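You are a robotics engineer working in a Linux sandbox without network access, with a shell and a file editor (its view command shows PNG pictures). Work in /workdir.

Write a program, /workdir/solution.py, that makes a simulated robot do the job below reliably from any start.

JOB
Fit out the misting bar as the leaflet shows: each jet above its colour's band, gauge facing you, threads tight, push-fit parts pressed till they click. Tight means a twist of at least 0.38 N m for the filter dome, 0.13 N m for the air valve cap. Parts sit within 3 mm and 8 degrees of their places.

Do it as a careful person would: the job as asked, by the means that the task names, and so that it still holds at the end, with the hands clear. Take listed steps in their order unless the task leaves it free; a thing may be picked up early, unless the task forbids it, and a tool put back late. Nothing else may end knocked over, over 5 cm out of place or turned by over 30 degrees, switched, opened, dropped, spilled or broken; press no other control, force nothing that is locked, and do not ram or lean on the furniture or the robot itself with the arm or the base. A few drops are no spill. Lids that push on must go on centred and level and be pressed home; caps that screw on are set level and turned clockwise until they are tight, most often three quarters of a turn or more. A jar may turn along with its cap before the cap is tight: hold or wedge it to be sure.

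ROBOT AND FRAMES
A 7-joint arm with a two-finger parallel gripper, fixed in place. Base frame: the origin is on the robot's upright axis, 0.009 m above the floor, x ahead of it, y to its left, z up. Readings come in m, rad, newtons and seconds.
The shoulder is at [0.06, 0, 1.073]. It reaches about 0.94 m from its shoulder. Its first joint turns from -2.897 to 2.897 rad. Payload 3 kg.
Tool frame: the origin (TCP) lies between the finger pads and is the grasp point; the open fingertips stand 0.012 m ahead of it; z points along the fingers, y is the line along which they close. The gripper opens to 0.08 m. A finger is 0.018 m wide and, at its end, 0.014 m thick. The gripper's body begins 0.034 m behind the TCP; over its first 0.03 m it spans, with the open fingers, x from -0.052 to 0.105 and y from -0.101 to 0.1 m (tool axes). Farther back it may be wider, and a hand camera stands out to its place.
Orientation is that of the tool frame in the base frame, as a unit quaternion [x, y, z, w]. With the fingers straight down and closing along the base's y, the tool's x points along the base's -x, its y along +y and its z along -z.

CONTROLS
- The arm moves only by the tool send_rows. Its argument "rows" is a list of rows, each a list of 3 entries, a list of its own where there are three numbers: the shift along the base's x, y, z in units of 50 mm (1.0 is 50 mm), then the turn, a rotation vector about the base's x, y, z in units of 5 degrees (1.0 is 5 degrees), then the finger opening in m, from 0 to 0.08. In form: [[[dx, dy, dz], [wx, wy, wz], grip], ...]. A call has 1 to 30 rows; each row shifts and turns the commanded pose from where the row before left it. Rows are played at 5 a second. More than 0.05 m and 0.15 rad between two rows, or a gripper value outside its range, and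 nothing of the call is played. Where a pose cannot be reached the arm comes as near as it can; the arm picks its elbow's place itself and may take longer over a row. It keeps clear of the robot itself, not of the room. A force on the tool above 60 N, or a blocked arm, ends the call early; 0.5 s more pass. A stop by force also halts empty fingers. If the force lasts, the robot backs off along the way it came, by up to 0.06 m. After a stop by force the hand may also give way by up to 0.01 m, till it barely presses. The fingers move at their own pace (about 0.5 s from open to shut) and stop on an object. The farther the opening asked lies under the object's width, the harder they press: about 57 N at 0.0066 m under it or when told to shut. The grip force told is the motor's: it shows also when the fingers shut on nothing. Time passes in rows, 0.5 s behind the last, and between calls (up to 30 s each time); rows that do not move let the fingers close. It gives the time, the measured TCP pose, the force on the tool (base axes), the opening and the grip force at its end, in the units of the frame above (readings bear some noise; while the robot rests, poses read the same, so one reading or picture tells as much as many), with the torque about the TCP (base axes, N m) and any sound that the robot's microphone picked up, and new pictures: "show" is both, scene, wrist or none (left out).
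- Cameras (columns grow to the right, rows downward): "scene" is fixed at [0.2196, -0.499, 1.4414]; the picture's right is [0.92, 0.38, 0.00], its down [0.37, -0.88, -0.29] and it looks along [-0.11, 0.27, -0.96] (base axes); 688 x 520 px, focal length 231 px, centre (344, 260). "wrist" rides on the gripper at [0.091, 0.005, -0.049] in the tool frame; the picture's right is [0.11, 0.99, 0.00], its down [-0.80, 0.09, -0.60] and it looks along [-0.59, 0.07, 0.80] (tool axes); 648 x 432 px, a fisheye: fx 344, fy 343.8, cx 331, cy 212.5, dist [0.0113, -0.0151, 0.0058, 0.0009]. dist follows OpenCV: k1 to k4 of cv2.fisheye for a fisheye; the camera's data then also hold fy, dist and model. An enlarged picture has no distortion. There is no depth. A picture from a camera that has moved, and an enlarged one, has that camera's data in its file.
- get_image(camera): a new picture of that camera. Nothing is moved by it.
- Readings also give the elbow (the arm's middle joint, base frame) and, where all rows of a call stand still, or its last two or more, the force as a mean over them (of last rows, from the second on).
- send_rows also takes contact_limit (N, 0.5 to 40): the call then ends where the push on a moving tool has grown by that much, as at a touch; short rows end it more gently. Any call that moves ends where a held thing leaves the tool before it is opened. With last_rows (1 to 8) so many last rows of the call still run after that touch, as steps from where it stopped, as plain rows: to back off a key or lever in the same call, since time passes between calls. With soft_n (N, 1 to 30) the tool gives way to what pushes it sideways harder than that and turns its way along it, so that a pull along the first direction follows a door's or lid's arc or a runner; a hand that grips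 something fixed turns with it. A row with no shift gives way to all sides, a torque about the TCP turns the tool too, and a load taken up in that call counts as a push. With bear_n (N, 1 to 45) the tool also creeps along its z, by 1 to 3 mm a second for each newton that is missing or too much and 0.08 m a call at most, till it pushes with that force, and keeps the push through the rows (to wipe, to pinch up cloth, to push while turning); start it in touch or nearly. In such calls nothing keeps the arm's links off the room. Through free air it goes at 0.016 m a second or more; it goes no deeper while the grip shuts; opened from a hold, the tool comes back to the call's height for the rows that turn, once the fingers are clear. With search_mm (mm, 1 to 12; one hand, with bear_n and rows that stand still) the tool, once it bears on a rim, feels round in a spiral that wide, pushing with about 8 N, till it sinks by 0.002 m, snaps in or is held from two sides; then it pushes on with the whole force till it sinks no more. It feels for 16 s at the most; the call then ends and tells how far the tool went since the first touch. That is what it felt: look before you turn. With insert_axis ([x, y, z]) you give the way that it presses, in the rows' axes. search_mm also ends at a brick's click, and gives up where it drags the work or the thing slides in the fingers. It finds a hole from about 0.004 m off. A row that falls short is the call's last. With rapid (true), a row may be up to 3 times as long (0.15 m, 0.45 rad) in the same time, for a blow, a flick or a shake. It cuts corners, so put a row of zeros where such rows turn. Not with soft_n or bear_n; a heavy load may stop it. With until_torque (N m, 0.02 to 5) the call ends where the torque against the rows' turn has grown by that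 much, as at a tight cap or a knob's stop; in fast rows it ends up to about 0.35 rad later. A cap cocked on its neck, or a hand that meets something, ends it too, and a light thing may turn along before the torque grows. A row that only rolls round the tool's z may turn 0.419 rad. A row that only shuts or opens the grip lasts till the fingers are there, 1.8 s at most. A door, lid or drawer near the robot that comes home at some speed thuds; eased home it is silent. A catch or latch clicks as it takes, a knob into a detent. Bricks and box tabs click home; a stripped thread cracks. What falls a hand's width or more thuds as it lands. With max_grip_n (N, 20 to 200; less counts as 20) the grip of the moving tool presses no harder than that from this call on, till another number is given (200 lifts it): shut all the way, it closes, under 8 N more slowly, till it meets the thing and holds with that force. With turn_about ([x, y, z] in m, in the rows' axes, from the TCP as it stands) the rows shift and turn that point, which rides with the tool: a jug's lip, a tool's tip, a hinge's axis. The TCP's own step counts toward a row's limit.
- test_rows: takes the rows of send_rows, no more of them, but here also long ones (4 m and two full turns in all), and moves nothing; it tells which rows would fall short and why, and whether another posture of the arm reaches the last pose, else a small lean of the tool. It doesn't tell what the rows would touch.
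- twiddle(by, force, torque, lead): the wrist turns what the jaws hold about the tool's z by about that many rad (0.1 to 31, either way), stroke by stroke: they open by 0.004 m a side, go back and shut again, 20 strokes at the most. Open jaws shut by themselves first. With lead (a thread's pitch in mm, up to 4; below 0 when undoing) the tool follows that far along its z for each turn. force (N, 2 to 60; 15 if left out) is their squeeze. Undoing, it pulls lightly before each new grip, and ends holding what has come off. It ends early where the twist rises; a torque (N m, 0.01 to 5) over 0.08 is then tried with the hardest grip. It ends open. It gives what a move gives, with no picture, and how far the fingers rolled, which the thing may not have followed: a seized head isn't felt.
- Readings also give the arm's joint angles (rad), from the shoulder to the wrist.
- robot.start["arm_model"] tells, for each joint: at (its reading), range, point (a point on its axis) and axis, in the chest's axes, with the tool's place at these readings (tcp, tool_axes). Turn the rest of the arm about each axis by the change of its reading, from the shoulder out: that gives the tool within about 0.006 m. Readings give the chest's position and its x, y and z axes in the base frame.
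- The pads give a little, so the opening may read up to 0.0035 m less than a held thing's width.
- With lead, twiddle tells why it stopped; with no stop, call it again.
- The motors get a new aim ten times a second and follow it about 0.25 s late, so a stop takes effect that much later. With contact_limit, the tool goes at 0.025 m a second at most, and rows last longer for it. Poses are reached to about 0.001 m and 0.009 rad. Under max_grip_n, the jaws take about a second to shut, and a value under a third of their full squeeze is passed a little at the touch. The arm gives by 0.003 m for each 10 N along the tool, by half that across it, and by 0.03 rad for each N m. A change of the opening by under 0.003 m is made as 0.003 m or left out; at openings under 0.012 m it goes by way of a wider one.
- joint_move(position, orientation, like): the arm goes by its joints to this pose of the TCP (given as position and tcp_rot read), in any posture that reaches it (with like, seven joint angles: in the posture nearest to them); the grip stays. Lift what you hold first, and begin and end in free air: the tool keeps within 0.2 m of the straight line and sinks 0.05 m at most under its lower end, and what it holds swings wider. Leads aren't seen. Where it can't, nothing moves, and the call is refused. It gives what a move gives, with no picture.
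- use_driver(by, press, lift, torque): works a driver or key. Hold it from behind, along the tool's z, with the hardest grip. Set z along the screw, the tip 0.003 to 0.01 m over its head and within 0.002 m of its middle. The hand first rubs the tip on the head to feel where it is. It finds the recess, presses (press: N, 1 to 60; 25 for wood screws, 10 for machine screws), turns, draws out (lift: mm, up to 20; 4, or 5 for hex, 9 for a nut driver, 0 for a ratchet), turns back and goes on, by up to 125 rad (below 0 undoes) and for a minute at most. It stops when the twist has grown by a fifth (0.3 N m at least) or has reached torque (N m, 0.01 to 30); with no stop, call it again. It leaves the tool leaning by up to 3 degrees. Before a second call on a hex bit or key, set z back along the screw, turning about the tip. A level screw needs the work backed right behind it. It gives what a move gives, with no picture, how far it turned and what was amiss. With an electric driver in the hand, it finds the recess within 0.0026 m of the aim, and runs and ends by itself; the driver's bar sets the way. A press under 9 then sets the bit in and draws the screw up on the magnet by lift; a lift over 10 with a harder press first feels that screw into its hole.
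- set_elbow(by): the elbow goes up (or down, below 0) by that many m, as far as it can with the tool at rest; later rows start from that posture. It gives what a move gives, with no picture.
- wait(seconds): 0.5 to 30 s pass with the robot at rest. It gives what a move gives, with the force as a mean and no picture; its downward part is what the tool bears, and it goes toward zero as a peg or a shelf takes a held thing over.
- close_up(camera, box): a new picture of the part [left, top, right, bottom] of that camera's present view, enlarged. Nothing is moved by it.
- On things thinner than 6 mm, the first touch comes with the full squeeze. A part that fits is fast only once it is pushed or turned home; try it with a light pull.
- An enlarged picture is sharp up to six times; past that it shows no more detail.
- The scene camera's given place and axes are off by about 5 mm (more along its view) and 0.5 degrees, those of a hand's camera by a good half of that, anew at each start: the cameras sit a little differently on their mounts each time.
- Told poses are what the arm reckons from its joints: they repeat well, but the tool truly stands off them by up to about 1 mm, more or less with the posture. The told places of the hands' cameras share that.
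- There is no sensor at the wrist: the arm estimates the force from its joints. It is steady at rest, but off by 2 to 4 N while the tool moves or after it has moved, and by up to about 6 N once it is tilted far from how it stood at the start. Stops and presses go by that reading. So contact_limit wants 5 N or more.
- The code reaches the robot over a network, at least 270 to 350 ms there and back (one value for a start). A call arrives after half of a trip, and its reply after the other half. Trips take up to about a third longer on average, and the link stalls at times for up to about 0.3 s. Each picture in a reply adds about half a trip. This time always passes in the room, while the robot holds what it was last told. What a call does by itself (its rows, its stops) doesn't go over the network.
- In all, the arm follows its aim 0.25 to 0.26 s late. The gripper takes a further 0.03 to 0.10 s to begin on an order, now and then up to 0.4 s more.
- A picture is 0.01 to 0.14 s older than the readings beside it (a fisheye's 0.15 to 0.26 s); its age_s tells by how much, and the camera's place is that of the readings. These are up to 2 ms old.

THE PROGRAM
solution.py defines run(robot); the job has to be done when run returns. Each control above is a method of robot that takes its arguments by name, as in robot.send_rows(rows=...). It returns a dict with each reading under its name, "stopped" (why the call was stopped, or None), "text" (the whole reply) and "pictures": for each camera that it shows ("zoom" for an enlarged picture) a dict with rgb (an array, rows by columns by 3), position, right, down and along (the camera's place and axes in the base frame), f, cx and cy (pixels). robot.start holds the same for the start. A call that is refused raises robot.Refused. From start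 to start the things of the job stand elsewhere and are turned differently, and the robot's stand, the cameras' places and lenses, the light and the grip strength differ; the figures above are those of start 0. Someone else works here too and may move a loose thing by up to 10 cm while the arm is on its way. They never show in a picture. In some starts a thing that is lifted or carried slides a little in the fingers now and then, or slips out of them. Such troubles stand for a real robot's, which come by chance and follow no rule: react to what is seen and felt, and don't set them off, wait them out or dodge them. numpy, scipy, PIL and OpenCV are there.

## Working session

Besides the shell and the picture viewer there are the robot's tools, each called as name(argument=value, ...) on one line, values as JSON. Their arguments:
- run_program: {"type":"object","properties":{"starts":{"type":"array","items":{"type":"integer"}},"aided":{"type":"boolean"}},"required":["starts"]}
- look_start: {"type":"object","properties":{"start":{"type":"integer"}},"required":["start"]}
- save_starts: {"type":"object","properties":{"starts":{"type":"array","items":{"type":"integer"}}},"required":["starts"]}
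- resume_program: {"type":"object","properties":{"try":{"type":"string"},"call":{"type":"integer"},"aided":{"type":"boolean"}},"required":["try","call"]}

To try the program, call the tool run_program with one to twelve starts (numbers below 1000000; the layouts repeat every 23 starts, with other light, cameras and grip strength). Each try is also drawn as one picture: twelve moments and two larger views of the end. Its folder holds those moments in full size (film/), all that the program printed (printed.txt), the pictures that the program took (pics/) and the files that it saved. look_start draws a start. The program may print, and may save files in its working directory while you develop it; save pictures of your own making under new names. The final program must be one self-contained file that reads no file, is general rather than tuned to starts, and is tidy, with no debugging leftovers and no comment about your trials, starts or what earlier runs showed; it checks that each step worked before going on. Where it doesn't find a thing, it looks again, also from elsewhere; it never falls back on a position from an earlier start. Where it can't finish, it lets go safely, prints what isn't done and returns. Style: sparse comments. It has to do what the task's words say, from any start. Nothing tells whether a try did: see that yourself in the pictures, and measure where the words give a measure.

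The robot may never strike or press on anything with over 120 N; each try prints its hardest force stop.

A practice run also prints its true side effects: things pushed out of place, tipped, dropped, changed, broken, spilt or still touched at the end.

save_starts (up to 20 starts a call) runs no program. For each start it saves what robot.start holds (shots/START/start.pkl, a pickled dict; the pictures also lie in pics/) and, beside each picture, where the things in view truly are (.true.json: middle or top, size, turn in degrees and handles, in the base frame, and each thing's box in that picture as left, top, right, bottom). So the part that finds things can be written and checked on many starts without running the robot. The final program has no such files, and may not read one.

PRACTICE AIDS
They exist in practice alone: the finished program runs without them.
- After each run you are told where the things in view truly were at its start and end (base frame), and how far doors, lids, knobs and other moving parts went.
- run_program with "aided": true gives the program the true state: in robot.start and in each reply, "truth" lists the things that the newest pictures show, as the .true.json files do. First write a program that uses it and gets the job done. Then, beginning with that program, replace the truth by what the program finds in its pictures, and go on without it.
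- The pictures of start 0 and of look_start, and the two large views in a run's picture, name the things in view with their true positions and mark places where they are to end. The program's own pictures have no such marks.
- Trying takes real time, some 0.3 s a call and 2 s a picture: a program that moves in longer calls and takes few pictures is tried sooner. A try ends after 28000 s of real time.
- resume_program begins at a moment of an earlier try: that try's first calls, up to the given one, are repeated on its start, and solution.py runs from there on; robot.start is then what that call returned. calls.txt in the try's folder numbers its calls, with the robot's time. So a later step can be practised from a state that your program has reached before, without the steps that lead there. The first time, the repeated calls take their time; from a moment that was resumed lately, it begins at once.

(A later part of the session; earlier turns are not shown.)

```bash
cd /workdir; cat src/h_plan.py
```

```text
# ---------------------------------------------------------------- planning

SNUG, ROOMY, WIDE = 2, 6, 14
MOST_LEAN = np.radians(54)
FULL_REACH = 0.94
FINGER_PLAY = {SNUG: 3.5 * MM, ROOMY: 8 * MM, WIDE: 8 * MM}


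@lru_cache(maxsize=256)
def hand_points(opening, first_box=0):
    """Points on the hand (opening in mm), with a margin round all but the fingers."""
    points = []
    for i, (low, high) in list(enumerate(hand_boxes(opening * MM)))[first_box:]:
        margin, step = (0, 3.5 * MM) if i < 6 else (3 * MM, 8 * MM) if i < 12 else (3 * MM, 14 * MM)
        low, high = low - margin, high + margin
        grid = np.stack(np.meshgrid(*[np.linspace(a, b, int((b - a) / step) + 2) for a, b in zip(low, high)]), -1)
        points.append(grid[(np.isclose(grid, low) | np.isclose(grid, high)).any(-1)])
    return np.concatenate(points)


class Relief:
    """The heights of things over the bench, in cells of a millimetre, widened by each of the margins."""
    CORNER, SIZE = np.array([-0.65, -0.5, 0]), (1000, 1400)
    BALL = unit(np.random.default_rng(0).normal(size=(400, 3)))

    def __init__(self, bench, solids):
        self.frame = bench.bar * Pose(self.CORNER)
        heights = np.zeros(self.SIZE, np.float32)
        for frame, (low, high) in bench.slabs():
            corners = [low, [high[0], low[1], 0], high, [low[0], high[1], 0]]
            cv2.fillConvexPoly(heights, np.int32(self.cells(frame(corners))[::-1]).T.copy(), high[2])
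        points = np.concatenate([pose(shape.skin) for shape, pose in solids] + [bench.leaflet_face(2 * MM)])
        np.maximum.at(heights, self.cells(points), np.float32(points[:, 2] - bench.level))
        self.maps = {0: heights}
        for margin in range(1, WIDE + 1):
            heights = cv2.dilate(heights, cv2.getStructuringElement((cv2.MORPH_CROSS, cv2.MORPH_RECT)[margin % 2], (3, 3)))
            if margin in (SNUG, ROOMY, WIDE):
                self.maps[margin] = heights

    def cells(self, points):
        x, y, _ = np.round(self.frame.local(points) / MM).astype(int).T
        return np.clip(y, 0, self.SIZE[0] - 1), np.clip(x, 0, self.SIZE[1] - 1)

    def lift(self, points, margin):
        """How far the points must rise to be clear; below 0, the room left under them."""
        return float((self.maps[margin][self.cells(points)] + self.frame.p[2] - points[:, 2]).max())

    def hand_lift(self, tool, opening, margin, tips=True):
        return self.lift(tool(hand_points(round(opening / MM), 0 if tips else 2)), margin)

    def arm_lift(self, pivots, axes):
        wrist, elbow = pivots[5], pivots[3]
        middles = [wrist + side * axes[5] + share * (elbow - wrist) for side in (-0.005, 0.04, 0.08) for share in (0, 0.25, 0.5)]
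        return self.lift(np.concatenate([middle + 0.056 * self.BALL for middle in middles]), ROOMY)


Grasp = namedtuple("Grasp", "cost tool opening width square")


class Planner:
    """Chooses how to take a part and how to set it down, among the given solids."""

    def __init__(self, arm, bench, solids):
        self.arm, self.bench, self.relief = arm, bench, Relief(bench, solids)

    def reaches(self, tool):
        q = self.arm.solve(tool)
        return q is not None and self.relief.arm_lift(*self.arm.forward(q)[1:]) < 0

    def strain(self, tool):
        """Prefers the fingers upright or leaning outward, with the camera on the arm's side."""
        roll, tilt = self.arm.split(tool)
        return 0.12 * abs(roll) + 0.6 * abs(tilt[0]) + max(tilt[1], -0.3 * tilt[1])

    def approaches(self, part, pose):
        """Hand rotations for a grasp: cost, rotation, and whether the fingers close square to the part's axis."""
        axis, pitches = pose.axis, np.radians([0, -8, 8, -16, 16, -24, 24, -31, 31, -35, -40, -45, 45])
        if abs(axis[2]) > 0.7:
            lean = swing(UP * np.sign(axis[2]), axis)
            count = 4 if part.kind == "gauge" else 24
            first = azimuth(pose.R[:, 0] if part.kind == "gauge" else self.bench.bar.R[:, 0])
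            ways = [(abs(pitch), lean @ hand_down(first + k * 2 * np.pi / count, pitch), True)
                    for k in range(count) for pitch in pitches]
            return ways + [(-0.5, R, False) for cost, R, _ in ways if part.kind == "ring" and cost == 0]
        ways = []
        for k, pitch, roll in product(range(24), pitches, (0, -0.15, 0.15, -0.33, 0.33, -0.5, 0.5)):
            yaw, square = k * np.pi / 12, k % 12 == 0
            R = hand_down(azimuth(axis) + yaw, pitch)
            if square and (roll == 0 or part.kind != "gauge"):
                ways.append((2.5 * abs(roll), turn(axis * roll) @ R, True))
            elif abs(roll) < 0.2 and part.kind not in ("dome", "cartridge", "riser"):
                cost = 0.5 + abs(np.sin(2 * yaw)) + (part.kind != "jet") * abs(np.sin(yaw)) + 4 * abs(roll)
                ways.append((cost, turn(heading(azimuth(axis) + yaw) * roll) @ R, False))
        return ways

    def grasp(self, part, pose, cost, R, square, margins):
        """The grasp with the hand turned like R, shifted a little if that makes room for it, or None."""
        handling, mm = HANDLING[part.kind], self.bench.mm
        by_faces = part.kind == "gauge" and abs(R[:, 1] @ pose.R[:, 1]) > 0.7
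        by_wall = part.kind == "ring" and not square
        grip = pose(UP * (handling.grip + 8 * by_faces) * mm)
        if self.relief.hand_lift(Pose(grip, R), 2 * part.shape.radius, margins[-1]) > 0.03:
            return None
        stretch = heading(self.arm.bearing(grip)) * 6.5 * MM * (norm(grip - self.arm.shoulder) > FULL_REACH - 0.02)
        shifts = [EY * RING_WALL * mm, -EY * RING_WALL * mm] if by_wall else [0 * EX, 5.5 * MM * EX, -5.5 * MM * EX]
        for margin, shift in product(margins, shifts):
            tool = Pose(grip - stretch - R @ (shift + UP * PAD_NOTCH[2]), R)
            x, y, z = tool.local(pose(part.shape.points)).T
            y = y[(np.abs(x) < 0.011) & (z < 0.011) & (np.abs(y) < (0.012 if by_wall else 1))]
            width = np.ptp(y)
            if not square:
                tool = tool.shifted(R[:, 1] * (y.min() + width / 2))
            opening = min(width + 2 * FINGER_PLAY[margin], 0.08)
            lift = max(self.relief.hand_lift(tool, w, margin) for w in (opening, width + 0.01 * (part.kind == "ring")))
            lift = max(lift + (-0.8 if by_wall else 1.2) * MM, 0)
            tool = tool.shifted(UP * lift)
            x, _, z = tool.local(grip) - UP * PAD_NOTCH[2]
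            points = tool.local(pose(part.shape.points))
            in_palm = any(((points > low - 2 * MM) & (points < high + 2 * MM)).all(1).any() for low, high in hand_boxes(0)[6:11])
            if abs(x) < 6 * MM and z < (9 if by_wall else handling.leeway) * MM and not in_palm:
                failures = sum(norm(old.p - tool.p) < 0.01 and norm(old.R - R) < 0.3 for old in part.shunned)
                return Grasp(cost + 30 * lift + 100 * abs(shift[0]) + (margin == SNUG) + failures, tool, opening, width, square)
        return None

    def grasps(self, part, pose, margins=(ROOMY, SNUG), toll=lambda R, square: 0):
        """The grasps that the arm can make, the best first; toll adds to their cost."""
        middle = pose(part.shape.middle)
        ways = [(cost + toll(R, square), R, square) for cost, R, square in self.approaches(part, pose)]
        queue = [(cost + self.strain(Pose(middle, R)), i, R, square) for i, (cost, R, square) in enumerate(ways) if cost < np.inf]
        heapify(queue)
        while queue:
            cost, i, *way = heappop(queue)
            if len(way) == 1:
                if self.reaches(way[0].tool):
                    yield way[0]
            elif grasp := self.grasp(part, pose, cost, *way, margins):
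                heappush(queue, (grasp.cost, i, grasp))

    def ease(self, part):
        return next((grasp.cost for grasp in self.grasps(part, part.pose)), np.inf)

    def seating(self, slot, hold, width):
        """The best turn of the held part on its seat, as its pose there, or None."""
        def cost(yaw, margin):
            off_face = 0.3 * abs(yaw) + 5 * (yaw != 0)
            return self.strain(seats[yaw] * hold.inv()) + 0.5 * (margin == SNUG) + off_face * (slot.kind == "gauge")

        seats = {yaw: Pose(slot.seat.p, turn(UP * yaw) @ slot.seat.R) for yaw in np.arange(-12, 12) * np.pi / 12}
        drop = {"float": slot.depth / 2, "ring": slot.depth}.get(slot.kind, 0)
        for yaw, margin in sorted(product(seats, (ROOMY, SNUG)), key=lambda way: cost(*way)):
            tool = seats[yaw] * hold.inv()
            hover = tool.shifted(UP * 0.05 + heading(self.arm.bearing(tool.p)) * 0.004)
            if (self.relief.hand_lift(tool, min(width + 0.012, 0.08), margin, tips=False) < drop
                    and self.reaches(tool) and self.reaches(hover)):
                return seats[yaw]
        return None

    def direct(self, part, pose, slot, margins=(ROOMY, SNUG)):
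        """A grasp with which the part can go straight onto its seat, or None."""
        def toll(R, square):
            lean = angle(-R[:, 2], pose.axis) if square or part.kind == "ring" else np.inf
            return lean if lean < MOST_LEAN else np.inf

        def turn_left(grasp):
            seat = self.seating(slot, grasp.tool.inv() * pose, grasp.width)
            return round(angle(seat.R[:, 1], slot.seat.R[:, 1]), 1) if seat else np.inf

        grasps, failed = self.grasps(part, pose, margins, toll), []
        if part.kind == "gauge" and pose.axis[2] > 0.7:
            grasps = sorted(islice(grasps, 16), key=turn_left)
        for grasp in grasps:
            hold = grasp.tool.inv() * pose
            if all(angle(hold.axis, axis) > 0.05 for axis in failed):
                if self.seating(slot, hold, grasp.width):
                    return grasp
                failed.append(hold.axis)
        return None

    def free_spots(self, part, near):
        """Bare places on the bench, the roomy and near ones first."""
        bench, relief = self.bench, self.relief
        room = cv2.distanceTransform(np.uint8(relief.maps[SNUG] < MM), cv2.DIST_L2, 5) * MM
        spots = bench.bar([[x, y, 0] for x in np.arange(-0.36, 0.48, 0.015) for y in np.arange(bench.front + 0.06, 0, 0.015)])
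        room = room[relief.cells(spots)]
        cost = (np.linalg.norm(spots - near, axis=1) - 6 * np.minimum(room, part.shape.reach + 0.04)
                + 2 * np.maximum(np.abs(np.linalg.norm((spots - self.arm.shoulder)[:, :2], axis=1) - 0.6) - 0.08, 0))
        chosen = []
        for i in np.argsort(cost):
            if room[i] > part.shape.reach + 0.008 and all(norm(spots[i] - spot) > 0.04 for spot in chosen):
                chosen.append(spots[i])
        return chosen[:16]

    def rests(self, part, pose, tool, width):
        """Poses in which the part, held like that, can be set down on the bench."""
        hold, axis = tool.inv() * pose, pose.axis
        if part.kind == "ring" or (axis[2] > 0.7 and part.kind not in ("riser", "jet", "gauge")):
            axes = [UP * np.sign(axis[2])]
        else:
            sides = [azimuth(axis)] if abs(axis[2]) <= 0.7 else [azimuth(tool.R[:, 0]) + half for half in (0, np.pi)]
            axes = [unit(heading(side) + UP * LYING_PITCH.get(part.kind, 0)) for side in sides]
        turns = [swing(axis, new) @ pose.R for new in axes]
        if abs(axes[0][2]) < 0.7 and part.kind != "gauge":  # a lying part may be rolled till the fingers are level
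            turns = [min((R @ turn(UP * roll) for roll in np.arange(-10, 11) * 0.06),
                         key=lambda R: abs((R @ hold.R.T)[2, 1]) + 0.2 * (R @ hold.R.T)[2, 2]) for R in turns]
        turns = [turn(UP * k * np.pi / 6) @ R for R in turns for k in range(12)]
        turns = [R for R in turns if part.kind != "gauge" or abs(R[2, 1]) > 0.9]
        for spot in self.free_spots(part, pose.p):
            rests = [Pose(spot - (R @ part.shape.middle) * [1, 1, 0] - UP * (part.shape.points @ R[2]).min(), R) for R in turns]
            for rest in sorted(rests, key=lambda rest: self.strain(rest * hold.inv())):
                if self.relief.hand_lift(rest * hold.inv(), min(width + 0.012, 0.08), ROOMY) < 2 * MM:
                    yield rest

    def way_out(self, part, hold):
        """Where to be rid of the held part: as it would rest if that can be done, else just as it hangs."""
        arm = self.arm
        pose = arm.tool * hold
        for rest in islice(self.rests(part, pose, arm.tool, arm.width), 60):
            if self.reaches(rest * hold.inv()):
                return rest
        points = np.concatenate([hand_points(round(max(arm.width, 0) / MM) + 10), hold(part.shape.points)])
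        tools = [Pose(spot, hand_down(arm.bearing(spot))) for spot in self.free_spots(part, pose.p)]
        return min((tool.shifted(UP * self.relief.lift(tool(points), ROOMY)) for tool in tools), key=lambda tool: round(tool.p[2], 3)) * hold

    def detour(self, part, slot, later=None):
        """A grasp, and a pose to set the part down in from which it is easier to fit, or None."""
        later, flip = later or self, part.pose.axis[2] < -0.7
        grasps = self.grasps(part, part.pose, toll=lambda R, square: np.inf if flip and R[2, 2] < -0.8 else 0)
        for grasp, margin in ((grasp, margin) for grasp in islice(grasps, 5) for margin in (WIDE, SNUG)):
            hold = grasp.tool.inv() * part.pose
            for rest in islice(self.rests(part, part.pose, grasp.tool, grasp.width), 80):
                askew = (rest.turned(turn(UP * yaw), rest(part.shape.middle)) for yaw in (-0.2, 0.2))
                if self.reaches(rest * hold.inv()) and (flip or all(later.direct(part, p, slot, (margin,)) for p in askew)):
                    return grasp, rest
        return None

    def drag(self, part):
        """For a part that can't be gripped: the shut fingertips' pose on top of it and a shift to more room, or None."""
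        relief, pose = self.relief, part.pose
        points, middle = pose(part.shape.points), pose(part.shape.middle)
        if points[:, 2].max() > self.bench.level + 0.036:
            return None
        floor = self.bench.support(middle)
        room = cv2.distanceTransform(np.uint8(relief.maps[SNUG] < floor - self.bench.level + 4 * MM), cv2.DIST_L2, 5) * MM

        def snags(shift):
            return np.sum(relief.maps[0][relief.cells(points + shift)] + self.bench.level > points[:, 2] + 2 * MM)

        def gain(shift):
            before, after = np.minimum(room[relief.cells(np.array([middle, middle + shift]))], 0.045)
            rolling = norm(np.cross(shift, pose.axis)) * (abs(pose.axis[2]) < 0.7 and part.kind != "gauge")
            return after - before - 0.1 * norm(shift) - 2 * max(rolling - 0.01, 0)

        shifts = [heading(k * np.pi / 12) * length for k in range(24) for length in (0.008, 0.013, 0.02, 0.03, 0.045)]
        top = np.array([*middle[:2], points[:, 2].max()])
        tools = []
        for k, (pitch, roll) in product(range(24), [(0, 0)] + [t for a in (0.15, -0.15, 0.3, -0.3) for t in ((a, 0), (0, a))]):
            R = hand_down(k * np.pi / 12, pitch) @ turn(EX * roll)
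            tips = product([7 * np.sign(pitch)] if pitch else (0, 4, -4, 7, -7), [11 * np.sign(roll)] if roll else (0, 7, -7))
            tools += [Pose(top - R @ [x, y, 12] * MM, R) for x, y in tips]
        tools.sort(key=lambda tool: self.strain(tool) + 100 * norm((tool.p - top)[:2]) + 5 * norm(tool.axis[:2]))
        tools = list(islice((tool for tool in tools if relief.hand_lift(tool, 0, SNUG) < -2 * MM and self.reaches(tool)), 60))
        for shift in sorted(shifts, key=gain, reverse=True):
            if (gain(shift) > 2 * MM and self.bench.support(middle + shift + unit(shift) * 4 * MM) == floor
                    and max(snags(shift * u) for u in (0.25, 0.5, 0.75, 1)) <= snags(0) + 2):
                for tool in tools:
                    if all(relief.hand_lift(tool.shifted(shift * u), 0, SNUG) < -2 * MM for u in (0.3, 0.6, 1)):
                        return tool, shift
        return None

    def next_move(self, part, slot):
        grasp = self.direct(part, part.pose, slot)
        return (grasp, None) if grasp else self.detour(part, slot)
```

```bash
cd /workdir; sed -n 1,270p src/i_job.py
```

```text
# ---------------------------------------------------------------- the job

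TILES = [(x, -0.17) for x in (0.42, 0.18, -0.06, -0.3)] + [(x, 0.03) for x in (-0.3, -0.06, 0.18, 0.42)]
ATTEMPTS = 12
TIGHT = {"cap": 0.35, "dome": 0.8}
HARDEST_PRESS = 53
SEATED = 2.5 * MM


class Job:
    def __init__(self, robot):
        self.arm = Arm(robot)
        self.troubles = (Setback, robot.Refused)
        self.bench = self.held = self.hold = self.span = None
        self.slots = []

    # ---- getting about

    def planner(self, *but):
        return Planner(self.arm, self.bench, self.bench.solids(*but))

    def travel(self, goal, opening=None):
        """Goes up, across and down, just high enough to pass over everything."""
        arm, relief = self.arm, self.planner().relief
        path = [arm.aim] + arm.between(arm.aim, goal)
        points = hand_points(round(max(arm.width, 0) / MM))
        if self.held:
            points = np.concatenate([points, self.hold(self.held.shape.points)])
        elif opening is not None:
            points = np.concatenate([points, hand_points(round(opening / MM))])
        level = max(pose.p[2] + relief.lift(pose(points), WIDE) for pose in path) + 0.018
        path = [pose.shifted(UP * max(level - pose.p[2], 0)) for pose in path]
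        if opening is not None:
            if level > arm.aim.p[2] + 0.012:
                arm.go(path[0])
            arm.opening = opening
        stride = 0.035 if not self.held else 0.008 if self.held.kind == "ring" else 0.018
        arm.go(path[0], *path, path[-1], goal, stride=stride)
        if goal.axis[2] < -0.9 and not self.held:
            arm.raise_elbow()

    def withdraw(self):
        """Takes the hand up and back, clear of everything."""
        bearing = self.arm.bearing(self.bench.bar.p)
        place = self.arm.shoulder * [1, 1, 0] + heading(bearing) * 0.48 + UP * (self.bench.level + 0.33)
        self.travel(Pose(place, hand_down(bearing)))

    def look_at(self, point, distance, radius, roll=0.0, pitch=-0.5):
        arm, planner = self.arm, self.planner()
        for pitch in np.arange(pitch, 0.8, 0.1):
            tool = arm.aimed_at(point, hand_down(arm.bearing(point) + roll, pitch), distance, 0.1)
            if planner.relief.hand_lift(tool, 0.08, WIDE) < -0.02 and planner.reaches(tool):
                self.travel(tool, 0.08)
                return [arm.close_up(point, radius)]
        return []

    # ---- finding things

    def spot(self):
        """Swings round until the bar is in sight, and returns roughly where it is."""
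        arm, best = self.arm, (0.0, None)
        first = arm.bearing(arm.tool.p)
        for bearing in first + np.array([0, -0.7, 0.7, 1.4, -1.4]):
            goal = Pose(arm.shoulder * [1, 1, 0] + heading(bearing) * 0.55 + UP * (BENCH_HEIGHT + 0.38), hand_down(bearing, -0.15))
            arm.go(*arm.between(arm.aim, goal))
            best = max(best, spot_bar(arm.picture()), key=lambda b: b[0])
            if best[0] > 0.3:
                break
        if best[1] is None:
            raise Setback("the misting bar is not in sight")
        goal = arm.aimed_at(best[1]([0.06, 0, 0.03]), hand_down(azimuth(best[1].R[:, 1]), -0.1), 0.36, 0.15)
        arm.go(*arm.between(arm.aim, goal))
        return spot_bar(arm.picture())[1] or best[1]

    def find_bar(self):
        """Measures the bar from several sides, which also tells how the camera sits on the hand."""
        arm = self.arm
        arm.grip(0)
        notch = arm.close_up(arm.tool(UP * 3 * MM), 0.018)
        arm.opening = 0.08
        rough = self.spot()
        sightings = [s for x in (-0.03, 0.16) for s in sight_ports(arm.close_up(rough([x, 0, 0.05]), 0.14), rough, 1.0, 0.026)]
        if len(sightings) < 4:
            raise Setback("the ports of the misting bar are not in sight")
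        bar, scale, arm.mount, _ = solve_bar(sightings, rough)
        views = []
        for x, yaw, pitch, ahead in ((0.03, 0, -0.15, 0), (0.1, 1.3, 0, 0), (0.1, -1.3, 0, 0), (0.16, 0, 0.5, 0.35)):
            point = bar([x, 0, PORT_TOP * MM])
            tool = arm.aimed_at(point, hand_down(azimuth(bar.R[:, 1]) + yaw, pitch), 0.195, ahead)
            tool.p[2] = max(tool.p[2], bar.p[2] + 0.15)
            if arm.solve(tool) is not None:
                arm.go(*arm.between(arm.aim, tool))
                views.append(arm.close_up(point, 0.06))
                sightings += sight_ports(views[-1], bar, scale, 0.02)
                bar, scale, arm.mount, _ = solve_bar(sightings, rough)
        notch.remount(arm.mount)
        bar, scale, arm.mount, misses = solve_bar(sightings + sight_notch(notch), rough)
        if (misses < MM).sum() < 8 or not views:
            raise Setback("the misting bar could not be measured")
        self.bench = Bench(bar, scale, views)
        self.slots = self.bench.slots()

    def tour(self, roll=0.0):
        return [view for x, y in TILES for view in self.look_at(self.bench.bar([x, y, 0]), 0.42, 0.2, roll)]

    def survey(self):
        bench, views = self.bench, self.tour()
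        bench.map_top(views)
        bench.search(views)
        if not all(part.pose for part in bench.parts):
            bench.search(self.tour(0.8))
        bench.map_holders(views)

    def seek(self, part, slot):
        """Looks for a part that is not where it was: there first, then all over the bench."""
        bench = self.bench
        if part.last is not None and norm((part.last - slot.mouth)[:2]) < 0.04:
            for view in self.look_at(slot.seat(part.shape.middle), 0.22, part.shape.reach + 0.016, pitch=0):
                part.pose = bench.in_mouth(view, part, slot.seat)
        for roll in 0.04 * part.setbacks + np.array([0, -0.9, 0.9]):
            if part.last is not None and not part.pose:
                bench.search(self.look_at(np.array([*part.last[:2], bench.level]), 0.33, 0.15, roll))
            if not part.pose:
                bench.review(self.tour(roll))
        if not part.pose:
            part.setbacks += 3
            raise Setback(f"the {part.name} is not to be found")

    def sight(self, part, slot=None, view=None):
        """A close look at a part that should be about where it was left, or in that slot."""
        bench, pose = self.bench, part.pose
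        seat = slot and Pose(slot.seat.p, swing(pose.axis, UP) @ pose.R)
        part.last = (seat or pose)(part.shape.middle)
        view = view or self.arm.close_up(part.last, part.shape.reach + 0.016)
        part.pose = (seat and bench.in_mouth(view, part, seat)) or bench.confirm(view, part, pose)
        if not part.pose:
            bench.refuted.append((part.kind, part.last))
            raise Setback(f"the {part.name} is not where it was expected")
        if part.kind == "gauge":
            bench.find_dial([view], part)

    # ---- handling

    def take(self, part, choose):
        """Grips the part as choose(planner) says, and returns the rest of what that says."""
        arm, looked = self.arm, False
        for _ in range(4):
            plan = choose(self.planner(part))
            if not plan:
                raise Setback(f"there is no room to grip the {part.name}")
            grasp, rest = plan
            if looked and norm(rotvec(grasp.tool.R @ arm.tool.R.T)) < 0.35:
                break
            self.travel(grasp.tool.shifted(UP * (0.03 + 0.6 * part.shape.reach)), max(grasp.opening, 0.045))
            self.sight(part)
            looked = True
        part.shunned.append(grasp.tool)
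        self.close_on(grasp.tool, grasp.opening, grasp.width, part)
        part.shunned.clear()
        hold = grasp.tool.inv() * part.pose
        if grasp.square:
            grip = hold(UP * HANDLING[part.kind].grip * self.bench.mm)
            hold = hold.turned(swing(hold.axis, hold.axis * [1, 0, 1]), grip).shifted(-EY * grip[1])
        self.held, self.hold, self.span = part, hold, arm.width
        part.pose, part.handled, arm.slipped_at = None, True, None
        if arm.move(grasp.tool.shifted(UP * 0.024), stride=0.003 if part.kind == "ring" else 0.005, contact_limit=40):
            raise Setback(f"the {part.name} does not come up")
        if part.kind == "ring" or arm.slipped_at is not None:
            self.check_hold()
        return rest

    def close_on(self, tool, opening, width, part):
        arm = self.arm
        self.descend(tool, opening)
        if part.kind == "ring" and width > part.shape.radius:
            return self.pinch_lightly(2 * part.shape.radius)
        if not 0.3 * width < arm.grip(0, HANDLING[part.kind].force) < width + 0.008:
            raise Setback(f"the fingers did not get the {part.name}")

    def descend(self, tool, opening):
        arm = self.arm
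        arm.opening = opening
        arm.go(tool.shifted(UP * max(arm.aim.p[2] - tool.p[2] - 0.012, 0.01)))
        if arm.move(tool, stride=0.005, contact_limit=9) and arm.tool.p[2] > tool.p[2] + 2 * MM:
            raise Setback("the fingers met something on their way down")

    def pinch_lightly(self, width):
        """Shuts again and again till the pads just touch: a ring squeezed any harder buckles and springs out."""
        arm, aim = self.arm, width + 0.2 * MM
        for _ in range(45):
            arm.grip(width + 5 * MM)
            arm.grip(aim)
            squeeze = arm.mean_squeeze() if 0.4 < arm.squeeze < 2.2 else arm.squeeze
            if 0.6 < squeeze < 1.8:
                return
            aim += 0.17 * MM if squeeze > 1 else -0.11 * MM
        raise Setback("the fingers did not get the ring")

    def drag(self, part):
        """Slides a low part out of a corner with the fingertips on top of it; tells whether that was possible."""
        arm = self.arm
        for looked in (False, True):
            plan = self.planner(part).drag(part)
            if not plan:
                return False
            tool, shift = plan
            self.travel(tool.shifted(UP * 0.03), 0)
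            if not looked:
                self.sight(part)
        arm.move(tool.shifted(-UP * 5 * MM), stride=0.002, contact_limit=6)
        for _ in range(5):
            if arm.force[2] < 7:
                arm.move(arm.aim.shifted(-UP * 2 * MM))
        arm.move(arm.aim.shifted(shift), stride=0.003, contact_limit=20)
        part.pose = part.pose.shifted((arm.tool.p - tool.p) * [1, 1, 0])
        arm.go(arm.aim.shifted(UP * 0.045), stride=0.012)
        self.sight(part)
        return True

    def make_room(self, part):
        """Frees a part that can't be gripped, by moving a neighbour or by sliding it."""
        for view in self.look_at(part.pose(part.shape.middle), 0.24, part.shape.reach + 0.016, 0.3 * (part.setbacks % 3 - 1), -0.1):
            self.sight(part, view=view)
        if self.planner(part).ease(part) < np.inf:
            return
        near = [p for p in self.bench.parts if p.pose and p is not part and not p.fitted and p.kind != "ring"]
        for other in sorted(near, key=lambda p: norm(p.pose.p - part.pose.p))[:3]:
            if self.planner(part, other).ease(part) < np.inf and self.planner(other).ease(other) < np.inf:
                return self.move_away(other)
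        if not self.drag(part):
            raise Setback(f"there is no room to grip the {part.name}")

    def move_away(self, part):
        slot, later = self.future(part)
        self.set_down(self.take(part, lambda planner: planner.detour(part, slot, later)))

    def check_hold(self):
        """Looks how the part sits in the fingers."""
        arm, part = self.arm, self.held
        pose, found = arm.tool * self.hold, None
        if arm.width > self.span / 4:
            found = self.bench.in_fingers(arm.close_up(pose(part.shape.middle), part.shape.reach + 0.01), part, pose, arm.squeeze < 5)
        if found:
            self.hold = arm.tool.inv() * found
        elif arm.width > self.span / 4 and arm.squeeze > 5:
            raise Setback(f"the {part.name} sits askew in the fingers")
        else:
            self.write_off()
            raise Setback(f"the {part.name} has slipped out of the fingers")

    def write_off(self):
        arm = self.arm
        self.held.last, self.held = arm.tool.p if arm.slipped_at is None else arm.slipped_at, None

    def let_go(self):
        arm = self.arm
        arm.grip(arm.width + 0.01)
        if self.held:
            self.held.pose, self.held = arm.tool * self.hold, None
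        arm.go(arm.aim.shifted(UP * 0.045), stride=0.012)

    def set_down(self, rest, look=True):
        arm, part = self.arm, self.held
        tool = rest * self.hold.inv()
        self.travel(tool.shifted(UP * 0.02))
        if look:
            self.check_hold()
        arm.move(tool, stride=0.003, contact_limit=7)
        self.let_go()
        part.pose = rest
```

```bash
cd /workdir; sed -n 270,520p src/i_job.py
```

```text
        part.pose = rest

    def sight_mouth(self, slot):
        """How far the mouth lies off its expected place, as the hand's camera has it now."""
        arm, (shape, pose) = self.arm, slot.host
        view = arm.close_up(slot.mouth - UP * 5 * MM, shape.radius + 0.012)
        others = [(s, p) for s, p in self.bench.solids() if norm(p.p - slot.mouth) < 0.1 and s is not shape]
        others.append((self.held.shape, arm.tool * self.hold))
        found = fit([view], shape, pose, [1.2 * MM, 1.2 * MM, 0.5 * MM, 1e-4, 1e-4, 1e-4], others, (3 * MM,) + FINE)
        return found.p - pose.p

    def insert(self, slot):
        """Carries the held part to its place and lowers it in."""
        arm, planner, tries = self.arm, self.planner(), 0
        above = UP * (slot.depth + 0.007 + (50 * self.bench.mm if slot.kind == "dome" else 0))
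        for _ in range(8):
            seat = planner.seating(slot, self.hold, arm.width)
            if not seat or tries == 3:
                break
            hover = seat.shifted(above) * self.hold.inv()
            if norm(rotvec(hover.R @ arm.tool.R.T)) < 0.4 and norm((hover.p - arm.tool.p)[:2]) < 0.02:
                arm.go(arm.aim.shifted(UP * max(hover.p[2] - arm.aim.p[2], 0)), hover, stride=0.01)
            else:
                self.travel(hover)
            self.check_hold()
            if angle((arm.tool * self.hold).axis, UP) > 0.12:
                continue
            tries += 1
            home = seat.shifted(self.sight_mouth(slot)) * self.hold.inv()
            short = self.stop_short(slot, home, planner)
            rests_at = {"thread": slot.depth - 1.2 * MM * (1 + (slot.kind == "cap")), "click": max(3 * MM, short + MM),
                        "loose": short + 1.5 * MM}[HANDLING[slot.kind].fixing]
            arm.go(home.shifted(above - UP * 3 * MM))
            self.lower(home.shifted(UP * short), home.p[2] + rests_at)
            if arm.tool.p[2] < home.p[2] + rests_at + MM:
                return
        raise Setback(f"the {slot.name} does not go into its place")

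    def stop_short(self, slot, home, planner):
        if HANDLING[slot.kind].fixing == "loose":
            return max(planner.relief.hand_lift(home, self.arm.width + 2 * MM, SNUG) + 0.5 * MM, 0)
        return 3 * MM if slot.kind == "gauge" else 0

    def lower(self, lowest, height):
        """Lowers the held part; if the tool stops above that height, rubs the part round on the rim till it sinks."""
        arm, twist = self.arm, 0.22 * (self.held.kind == "cartridge")
        arm.move(lowest, stride=0.003, contact_limit=8)
        caught = np.inf
        while height < arm.tool.p[2] < caught - 1.2 * MM:
            caught = arm.tool.p[2]
            pressed = Pose([*lowest.p[:2], caught - 2.5 * MM], lowest.R)
            for k in range(24):
                rubbed = pressed.turned(turn(UP * twist * np.sin(0.7 * k)), (pressed * self.hold).p)
                arm.move(rubbed.shifted(heading(k * np.pi / 3) * (1.7 + 0.1 * k) * MM))
                if arm.tool.p[2] < caught - 1.3 * MM:
                    lowest = Pose([*arm.tool.p[:2], lowest.p[2]], rubbed.R)
                    break
            arm.move(Pose([*lowest.p[:2], arm.tool.p[2]], lowest.R))
            arm.move(lowest, stride=0.003, contact_limit=10)

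    def press_home(self):
        """Presses the held part down, harder step by step, till it clicks."""
        arm = self.arm
        way = -UP - 0.18 * heading(arm.bearing(arm.tool.p))  # a loaded arm gives outward as well as upward
        lowest = arm.tool.p[2] - 6 * MM
        for _ in range(20):
            if arm.clicked or norm(arm.force) > HARDEST_PRESS or arm.tool.p[2] < lowest:
                break
            if arm.move(arm.aim.shifted(way * (5 if norm(arm.force) < 38 else 2) * MM), stride=0.0025):
                break
        arm.move(arm.tool, stride=0.005)
        return arm.clicked

    def settle_ring(self, ring, slot):
        """Centres a ring that hangs on the rim of the neck between the fingers, and slides it down with their tips."""
        arm, planner, width = self.arm, self.planner(ring), 2 * ring.shape.radius
        tools = [Pose(slot.seat.p + UP * 13 * MM, hand_down(arm.bearing(slot.mouth) + k * np.pi / 12)) for k in range(-6, 7)]
        tools = [tool for tool in tools if planner.relief.hand_lift(tool, 0.08, ROOMY) < 0 and planner.reaches(tool)]
        if not tools:
            raise Setback("there is no room to centre the ring")
        off = ring.pose.p - slot.seat.p + 0.01 * ring.pose.axis
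        for side in (off, np.cross(off, UP)):
            tool = max(tools, key=lambda tool: abs(tool.R[:, 1] @ side))
            self.travel(tool.shifted(UP * 0.04), 0.08)
            self.descend(tool, 0.08)
            for spare in (8, 4.5, 1):
                arm.grip(width + spare * MM)
            self.let_go()
        arm.grip(46 * self.bench.mm)
        arm.move(tool.shifted(UP * ring.shape.height), stride=0.004, contact_limit=6)
        self.let_go()

    def screw(self, part, slot):
        arm = self.arm
        grip, bearing = part.pose.p + UP * (HANDLING[part.kind].grip * self.bench.mm + PAD_NOTCH[2]), arm.bearing(slot.mouth)
        leans = (Pose(grip, hand_down(bearing, pitch)) for pitch in np.arange(0, 0.2, 0.01))
        tool = next((tool for tool in leans if arm.solve(tool.shifted(heading(bearing) * 4 * MM)) is not None), None)
        if not tool:
            raise Setback(f"the {part.name} is too far off to be turned")
        width = 2 * part.shape.radius
        self.travel(tool.shifted(UP * 0.05), width + 0.014)
        self.close_on(tool, width + 0.014, width, part)
        stopped = arm.twiddle(by=20, force=35, lead=2.5, torque=TIGHT[part.kind])
        self.let_go()
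        return "torque" in (stopped or "")

    def advance(self, part, slot):
        """Takes the part one step toward its place."""
        arm, fixing = self.arm, HANDLING[part.kind].fixing
        if not part.pose:
            self.seek(part, slot)
        fast = fixing == "loose"
        if fixing == "thread" and slot.rise(part.pose) < np.inf:
            if part.turnings and slot.rise(part.pose) > 2 * SEATED:  # the thread has not taken
                part.turnings, part.setbacks = 0, part.setbacks + 3
                return self.move_away(part)
            fast = self.screw(part, slot)
            part.turnings += 1
        elif fixing == "loose" and slot.rise(part.pose) < SEATED:
            part.fitted = True
            return
        elif part.kind == "ring" and norm(part.pose.p - slot.mouth) < 0.011 and part.setbacks % 3 < 2:
            part.setbacks += 1
            self.settle_ring(part, slot)
        elif self.planner(part).ease(part) == np.inf:
            return self.make_room(part)
        else:
            rest = self.take(part, lambda planner: planner.next_move(part, slot))
            if rest:
                return self.set_down(rest)
            arm.clicked = False
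            self.insert(slot)
            facing = part.kind != "gauge" or angle((arm.tool * self.hold).R[:, 1], slot.seat.R[:, 1]) < 0.06
            if fixing == "click" and facing:
                fast = self.press_home()
                if not fast:
                    self.check_hold()
                    if norm(((arm.tool * self.hold).p - slot.mouth)[:2]) > 7 * MM:
                        raise Setback(f"the {part.name} has missed its place")
            self.let_go()
        self.sight(part, slot)
        if fast and part.kind == "gauge":
            self.bench.find_dial(self.look_at(part.pose(GAUGE_CENTRE * MM), 0.22, 0.05, pitch=0.1), part)
            fast = angle(part.pose.R[:, 1], slot.seat.R[:, 1]) < np.radians(6)
        part.fitted = fast and slot.rise(part.pose) < SEATED

    def recover(self):
        """Gets the hand free and empty again after a setback."""
        arm = self.arm
        if self.held and arm.width < self.span / 4:
            self.write_off()
        part = self.held
        arm.move(arm.tool, stride=0.005)
        if not part:
            arm.grip(arm.width + 0.01 * (arm.squeeze > 0.5))
        if arm.tool.p[2] < self.bench.level + 0.22 and arm.move(arm.aim.shifted(UP * 0.032), stride=0.005, contact_limit=20):
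            arm.move(arm.tool, stride=0.005)
            return self.let_go()
        if arm.stuck:
            self.withdraw()
            arm.unwind()
        if part:
            self.set_down(self.planner().way_out(part, self.hold), look=False)

    def future(self, part):
        """The part's slot, and a planner for the time when the slots before that are filled."""
        index = max(i for i, slot in enumerate(self.slots) if slot.name == part.name)
        earlier = self.slots[:index]
        gone = [p for p in self.bench.parts if p.name != part.name and any(slot.name == p.name for slot in earlier)]
        seated = [(self.bench.shapes[slot.kind], slot.seat.shifted(UP * 5 * MM)) for slot in earlier]
        return self.slots[index], Planner(self.arm, self.bench, self.bench.solids(part, *gone) + seated)

    def move_out(self, turn_of):
        """Moves out the parts that would be boxed in by the time of their turn."""
        for part in self.bench.parts:
            for _ in range(5):
                if part.fitted or not part.pose or part.name == turn_of.name or part.pose is part.safe_at:
                    break
                slot, later = self.future(part)
                then = later.ease(part)
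                if then < 1.2:
                    part.safe_at = part.pose
                elif self.planner(part).ease(part) < then - 0.4:
                    self.attempt(lambda: self.move_away(part))
                elif then == np.inf and self.planner(part).drag(part):
                    self.attempt(lambda: self.drag(part))
                else:
                    break
                if not part.pose and not self.held:
                    self.attempt(lambda: self.seek(part, slot))

    def attempt(self, step):
        """Tells whether the step went through; if it didn't, the hand is got free and empty."""
        for count, action in enumerate([step] + [self.recover] * 3):
            try:
                action()
                return count == 0
            except self.troubles as trouble:
                print(trouble)
        return False

    def fill(self, slot):
        def effort(part):
            return part.setbacks + (min(self.planner(part).ease(part), 4) + norm(part.pose.p - slot.seat.p) if part.pose else 5)

        self.move_out(slot)
        spare = [part for part in self.bench.parts if part.name == slot.name and not part.fitted]
        part = spare[0]
        for _ in range(2 * ATTEMPTS):
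            place = part.pose.p if part.pose else part.last
            if spare[1:] and (place is None or norm((place - slot.mouth)[:2]) > 0.02 or part.setbacks > 3):
                part = min(spare, key=effort)
            if part.setbacks > ATTEMPTS or self.held:
                break
            if not self.attempt(lambda: self.advance(part, slot)):
                part.setbacks += 1
                if part.setbacks % 3 == 0 and not self.held:
                    self.attempt(lambda: self.bench.review(self.tour()))
            if part.fitted:
                return True
        return False

    def do(self):
        """Fills the slots in their order; returns the names of those that are left."""
        for tries_left in (2, 1, 0):
            try:
                self.find_bar()
                self.survey()
                break
            except self.troubles as trouble:
                print(trouble)
                if not tries_left:
                    return ["every part"]
        left = list(self.slots)
        while left and self.fill(left[0]):
            left.pop(0)
        if self.held:
            self.attempt(self.recover)
        self.attempt(self.withdraw)
        return [slot.name for slot in left]


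def run(robot):
    left = Job(robot).do()
    print("Not fitted: " + ", ".join(left) if left else "The misting bar is fitted out.")
```

```bash
cd /workdir; cat dev/t6.py; cat dev/lib.py; cat dev/dbg.py; cat dev/build.py; cat dev/lg.sh dev/ev.sh; ls dev
```

```text
from lib import *
class Dry(Job):
    def __init__(s,A,B): s.arm,s.bench,s.slots,s.out,s.held=A,B,B.slots(),[],None
    def take(s,part,choose):
        plan=choose(s.planner(part))
        if not plan: s.out.append('NONE:%s%s'%(part.name,(s.bench.bar.local(part.pose(part.shape.middle))*1e3).round())); raise Setback('')
        g,rest=plan; s.p=part
        if g.cost>2.2 or (rest and (g.cost>1 or s.cur.name!=part.name)): s.out.append('%s%s:%s%.1f%s'%('' if s.cur.name==part.name else '@%d'%s.slots.index(s.cur),part.kind[:3],'D' if rest else '',g.cost,'' if g.square else 'x'))
        return rest
    def look_at(s,*a): return []
    def set_down(s,rest): s.p.pose=rest
    def drag(s,part):
        plan=s.planner(part).drag(part)
        if plan: s.out.append('DRAG@%d%s%s'%(s.slots.index(s.cur),part.name,(plan[1]@s.bench.bar.R*1e3).round())); part.pose=part.pose.shifted(plan[1])
        return bool(plan)
    def attempt(s,f):
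        try: f()
        except Setback: pass
    def advance(s,part,slot):
        if part.pose:
            if s.planner(part).ease(part)==np.inf:
                try: return s.make_room(part)
                except Setback: pass
            try: rest=s.take(part,lambda P:P.next_move(part,slot))
            except Setback: rest=None
            if rest: return s.set_down(rest)
        part.pose,part.fitted=slot.seat,True
def one(s):
    B,A,V=bench(s); t=time.time(); J=Dry(A,B)
    for slot in J.slots: J.cur=slot; J.fill(slot)
    print(s,'%.0fs'%(time.time()-t),' '.join(J.out),flush=True)
if __name__=='__main__':
    from multiprocessing import Pool
    cv2.setNumThreads(0)
    Pool(2).map(one,[int(a) for a in sys.argv[1:]] or range(23),1)
import pickle,sys,glob,json,time
exec(''.join(open(f).read() for f in sorted(glob.glob('/workdir/src/*.py'))))
from mont import mont
np.set_printoptions(precision=4,suppress=True,linewidth=200)
def draw(view,items,crop=None,others=()):
    im=np.clip(255*(view.rgb/255.)**0.8,0,255).astype(np.uint8).copy(); U=[]
    for sh,po in items:
        m=Match(view,sh,po,0.001,others)
        if not m.count: continue
        for (u,v),s in zip(m.uv,m.support()): cv2.circle(im,(int(u*16),int(v*16)),16,(0,255,0) if s>.5 else (255,0,255),-1,cv2.LINE_AA,4)
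        U.append(m.uv)
    if crop and U:
        U=np.concatenate(U); c=(U.min(0)+U.max(0))/2; h=(U.max(0)-U.min(0)).max()/2*1.4+3
        im=cv2.warpAffine(im,np.array([[1,0,h-c[0]],[0,1,h-c[1]]])*crop/2/h,(crop,crop),flags=cv2.INTER_AREA)
    elif crop: im=cv2.resize(im,(crop,crop))
    return im
def truth(s):
    th={}
    for k in range(s%23,32,23):
      for c in ('scene','wrist'):
        for t in json.load(open(f'/workdir/shots/{k}/pics/000_{c}.true.json'))['things']:
            if not any(n==t['name'] and (norm(np.array(c)-t['centre'])<.01 or 'mist' not in n) for n,c in th): th[(t['name'],tuple(t['centre']))]=t
    return list(th.values())
def undump(d):
    v=View.__new__(View); v.__dict__.update(d); v.cache={}
    for k in('told','cam','tool'): setattr(v,k,None if d[k] is None else Pose(*d[k]))
    return v
def survey(s):
    f=sorted(glob.glob(f'/workdir/runs/*_start{s}/survey.pkl'))[-1]
    D,b,st=pickle.load(open(f,'rb')); V={}
    for n,d in D: V.setdefault(n,[]).append(undump(d))
    return V,Pose(*b),st
def cal(s):
    V,_,st=survey(s); p,R,sc,mount=pickle.load(open('/workdir/dev/cal.pkl','rb'))[s]
    for vs in V.values():
        for v in vs: v.remount(mount)
    return V,Pose(p,R),sc,mount,st
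class FakeRobot:
    def __init__(s,st): s.start=st
    def get_image(s,camera): return s.start
def bench(s):
    V,bar,sc,m,st=cal(s); B=Bench(bar,sc,V['cal']); d=pickle.load(open(f'/workdir/dev/bench/bench{s}.pkl','rb')); P=lambda p:p and Pose(*p)
    for p,q in zip(B.parts,d['parts']): p.pose=P(q)
    B.rack,B.board,B.wood,B.front=P(d['rack']),P(d['board']),d['wood'],d['front']; B.leaflet=d['leaf'] and (P(d['leaf'][0]),d['leaf'][1])
    if d['peg']: B.sites['peg']=P(d['peg'])
    A=Arm(FakeRobot(st)); A.mount=m
    return B,A,V
def runview(run,n):
    v=undump(pickle.load(open(f'/workdir/runs/{run}/v{n:03d}.pkl','rb')))
    vs=sorted(int(f.split('/v')[-1][:-4]) for f in glob.glob(f'/workdir/runs/{run}/v*.pkl')); ps=sorted(glob.glob(f'/workdir/runs/{run}/pics/*_zoom.png'),key=lambda f:int(f.split('/')[-1].split('_')[0]))
    v.rgb=cv2.imread(ps[vs.index(n)])[...,::-1].copy(); return v
RESUMED={}
def runbench(run,n):
    d=pickle.load(open(f'/workdir/runs/{run}/s{n:03d}.pkl','rb')); P=lambda p:p and Pose(*p)
    ca,rb=Bench.__dict__['colour_at'],Bench.read_bands; Bench.colour_at=staticmethod(lambda s:d['white']); Bench.read_bands=lambda s,v:d['bands']
    B=Bench(P(d['bar']),d['sc'],[]); Bench.colour_at,Bench.read_bands=ca,rb
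    for p,(q,f,h) in zip(B.parts,d['parts']): p.pose,p.fitted,p.hue=P(q),f,h
    B.rack,B.board,B.wood,B.front=P(d['rack']),P(d['board']),d['wood'],d['front']; B.leaflet=d['leaf'] and (P(d['leaf'][0]),d['leaf'][1])
    if d['peg']: B.sites['peg']=P(d['peg'])
    A=Arm(FakeRobot(survey(int(run.split('start')[1])%23)[2])); A.mount=d['mount']
    return B,A


# ---- dev layer
import pickle, time, traceback
np.set_printoptions(precision=2,suppress=True,linewidth=200)
LOG=open('log.txt','w'); NP=[0]; J=[None]; VIEW=[None]
def L(*a): print(*a,file=LOG,flush=True)
def dumpv(v):
    d=dict(v.__dict__); d['cache']={}
    for k in('told','cam','tool'): d[k]=None if d[k] is None else (d[k].p,d[k].R)
    d['rgb']=None
    return d
def loc(p): return (J[0].bench.bar.local(p)*1e3).round(1) if J[0] and J[0].bench else p
def pos(po): return None if po is None else '%s tilt %.1f az %.0f'%(loc(po.p),np.degrees(angle(po.axis,UP)),np.degrees(azimuth(po.axis@J[0].bench.bar.R)))
def draw(view,items,name):
    im=np.clip(255*(view.rgb/255.)**0.7,0,255).astype(np.uint8).copy()
    for sh,po in items:
        if po is None: continue
        m=Match(view,sh,po,0.001)
        if m.count:
            for (u,v),s in zip(m.uv,m.support()): cv2.circle(im,(int(u*16),int(v*16)),24,(0,255,0) if s>.5 else (255,0,255),-1,cv2.LINE_AA,4)
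    cv2.imwrite('d%03d_%s.jpg'%(NP[0],name.replace(' ','_')),im[...,::-1])
KNOWN='time|position|tcp_rot|ft_force|mean force|torque|gripper_width|grip_force|joint angles|elbow|chest position|chest axes|fingers rolled|strokes|stopped|text|pictures|heard'.split('|')
class Spy:
    def __init__(s,r): s.r=r; s.start=r.start; s.Refused=r.Refused
    def __getattr__(s,n):
        def f(**k):
            r=getattr(s.r,n)(**k); NP[0]+=1
            if 'position' in r and n not in('close_up','get_image'):
                R=J[0].bench.bar.R if J[0] and J[0].bench else np.eye(3)
                L('  #%d'%NP[0],n[:4],len(k.get('rows',())),{a:b for a,b in k.items() if a!='rows'} or '','t%.0f'%r['time'],loc(r['position']),'F',(np.array(r['ft_force'])@R).round(0),'w%.1f g%.1f'%(r['gripper_width']*1e3,r['grip_force']),('TOUCH' if 'as was asked' in (r['stopped'] or '') else (r['stopped'] or '').split(';')[0]),r.get('heard',''),r.get('fingers rolled',''))
                X={a:b for a,b in r.items() if a not in KNOWN and a[:8] not in('joints a','stopped ')}
                if X or n=='set_elbow': L('   extra',X,'q',np.array(r['joint angles']))
            return r
        return f
def wrapm(cls,name,post=None,pre=None):
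    old=getattr(cls,name)
    def new(s,*a,**k):
        c=pre(s,*a,**k) if pre else None
        try: r=old(s,*a,**k)
        except Setback as e:
            if not getattr(e,'told',0): L('SETBACK',name,e); e.told=1
            if post and name in('sight','check_hold'): post(s,c,None,*a,**k)
            raise
        if post: post(s,c,r,*a,**k)
        return r
    setattr(cls,name,new)
def keepview(s,c,r,*a): VIEW[0]=r; pickle.dump(dumpv(r),open('v%03d.pkl'%NP[0],'wb'))
wrapm(Arm,'close_up',keepview)
def p_sight(s,c,r,part,slot=None,view=None):
    pose=slot.seat if slot else c
    sc,po=s.bench.score; L(' %s#%d'%('seat' if slot else 'sight',NP[0]),part.name,'%.2f'%sc,pos(po),'moved',None if po is None else loc(po.p)-loc(pose.p)); draw(VIEW[0],[(part.shape,po)],'see_'+part.name)
wrapm(Job,'sight',p_sight,lambda s,part,*a,**k:part.pose)
def p_dial(s,c,r,*a): L(' dial',np.array(s.__dict__.pop('marks',())))
wrapm(Bench,'find_dial',p_dial)
def p_hold(s,c,r):
    part,c,n=c
    if n==NP[0]: return
    g=UP*HANDLING[part.kind].grip*MM; po=s.arm.tool*s.hold
    L(' hold#%d'%NP[0],part.name,'%.2f'%s.bench.likeness(VIEW[0],part,po,())[0],'d',(s.hold(g)-c(g))*1e3,'rot',np.degrees(rotvec(s.hold.R@c.R.T)),'grip',s.hold(g)*1e3); draw(VIEW[0],[(part.shape,po)],'hold_'+part.name)
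wrapm(Job,'check_hold',p_hold,lambda s:(s.held,s.hold,NP[0]))
def p_mouth(s,c,r,slot):
    L(' mouth#%d'%NP[0],r@s.bench.bar.R*1e3,'q',s.arm.joints); draw(VIEW[0],[(slot.host[0],slot.host[1].shifted(r))],'mouth_'+slot.name)
wrapm(Job,'sight_mouth',p_mouth)
wrapm(Job,'lower',lambda s,c,r,low,h:L(' lowered#%d: calls %d tool-lowest'%(NP[0],NP[0]-c),loc(s.arm.tool.p)-loc(low.p),'allowed %.1f'%((h-low.p[2])*1e3),'lean %.0f'%np.degrees(angle(low.axis,-UP))),lambda s,*a:NP[0])
P2=lambda p:p and (p.p,p.R)
def save(s,part,slot):
    B=s.bench; Lf=B.leaflet
    L('== #%d'%NP[0],'slot',s.slots.index(slot),part.name,pos(part.pose))
    pickle.dump(dict(bar=P2(B.bar),sc=B.mm/MM,mount=s.arm.mount,white=B.white,bands=B.bands,parts=[(P2(p.pose),p.fitted,p.hue) for p in B.parts],rack=P2(B.rack),board=P2(B.board),peg=P2(B.sites.get('peg')),leaf=Lf and (P2(Lf[0]),Lf[1]),wood=B.wood,front=B.front,slot=s.slots.index(slot)),open('s%03d.pkl'%NP[0],'wb'))
wrapm(Job,'advance',None,save)
def p_fill(s,c,r,slot):
    L('FILLED' if r else 'FAILED',slot.name)
    if not r: print('FAILED',slot.name)
wrapm(Job,'fill',p_fill)
wrapm(Job,'__init__',None,lambda s,r:J.__setitem__(0,s))
def restore(d):
    P=lambda p:p and Pose(*p)
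    ca,rb=Bench.__dict__['colour_at'],Bench.read_bands; Bench.colour_at=staticmethod(lambda s:d['white']); Bench.read_bands=lambda s,v:d['bands']
    B=Bench(P(d['bar']),d['sc'],[]); Bench.colour_at,Bench.read_bands=ca,rb
    for p,(q,f,h) in zip(B.parts,d['parts']): p.pose,p.fitted,p.hue=P(q),f,h
    B.rack,B.board,B.wood,B.front=P(d['rack']),P(d['board']),d['wood'],d['front']; B.leaflet=d['leaf'] and (P(d['leaf'][0]),d['leaf'][1])
    if d['peg']: B.sites['peg']=P(d['peg'])
    return B
_run=run; STATE=None; ONLY=None
def run(robot):
    robot=Spy(robot)
    try:
        if STATE is None and ONLY is None: return _run(robot)
        job=Job(robot)
        if STATE is None: job.find_bar(); job.survey(); first=0
        else:
            d=pickle.loads(STATE); job.bench=restore(d); job.arm.mount=d['mount']; job.slots=job.bench.slots(); first=d['slot']
        for i in ONLY or range(first,18): job.fill(job.slots[i])
    except Exception: traceback.print_exc(file=LOG); LOG.flush(); print(traceback.format_exc()[-600:])
import sys,glob
# build.py [state.pkl|-] [slots...]
s=''.join(open(f).read() for f in sorted(glob.glob('/workdir/src/*.py')))+open('/workdir/dev/dbg.py').read()
a=sys.argv[1:]
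if a and a[0]!='-': s+='STATE=%r\n'%open(a[0],'rb').read()
if a[1:]: s+='ONLY=%r\n'%[int(x) for x in a[1:]]
open('/workdir/solution.py','w').write(s); compile(s,'s','exec')
# lg.sh run : short event log
grep -E "^==|SETBACK|FAILED|left the|thud|Error" /workdir/runs/$1/log.txt | sed -E 's/ \{[^}]*\}//; s/ +/ /g; s/SETBACK/SB/; s/the //g' | cut -c1-${2:-110}
# ev.sh run from to : perception events
sh /workdir/dev/ln.sh $1 ${2:-0} ${3:-9999} | grep -E "hold|lowered|sight|seat|==|SB|extra|snap|FAIL|Error" | cut -c1-${4:-125}
base0.py
bench
build.py
cal.pkl
cal7.pkl
col.pkl
dbg.py
e1.py
e2.py
e3.py
e4.py
e5.py
ed.py
ev.sh
ins.py
lg.sh
lib.py
ln.sh
meas.py
meas1.py
meas2.py
meas3.py
meas4.py
mont.py
ring.py
summ.py
t1.py
t2.py
t3.py
t4.py
t5.py
t6.py
white.pkl
x0.py
x1.py
x2.py
x3.py
x4.py
x5.py
```

```bash
cd /workdir; sh dev/lg.sh 042_start31 | tail -60; cat runs/042_start31/printed.txt | tail -20
```

```text
== #1 slot 5 gauge [-69.8 -0.7 50.4] tilt 0.9 az 45
```

```bash
cd /workdir/dev; time python t6.py 8; grep -n "red jet" ../runs/038_start31/log.txt | head; ls ../runs | grep -E "start(8|31)$"
```

```text
8 61s jet:D1.5x NONE:red jet[287. 145.   8.]
009_start8
023_start8
038_start31
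042_start31
real	1m1.818s
user	1m13.891s
sys	0m0.257s
```

look_start(start=8)

```text
time: 0.0
position: [0.375, 0.4155, 1.0542]
tcp_rot: [0.0, 1.0, 0.0, 0.0]
ft_force: [0.0, 0.0, 0.0]
torque: [0.0, 0.0, 0.0]
gripper_width: 0.0801
grip_force: 0.1
joint angles: [0.918, -0.059, 0.005, 2.185, 0.0, 1.016, 0.922]
elbow: [0.098, 0.0511, 1.393]
chest position: [-0.0, 0.0, 1.073]
chest axes: [[1.0, 0.0, 0.0], [0.0, 1.0, 0.0], [0.0, 0.0, 1.0]]
pictures: runs/043_start8/pics/000_scene.png, runs/043_start8/pics/000_wrist.png
```

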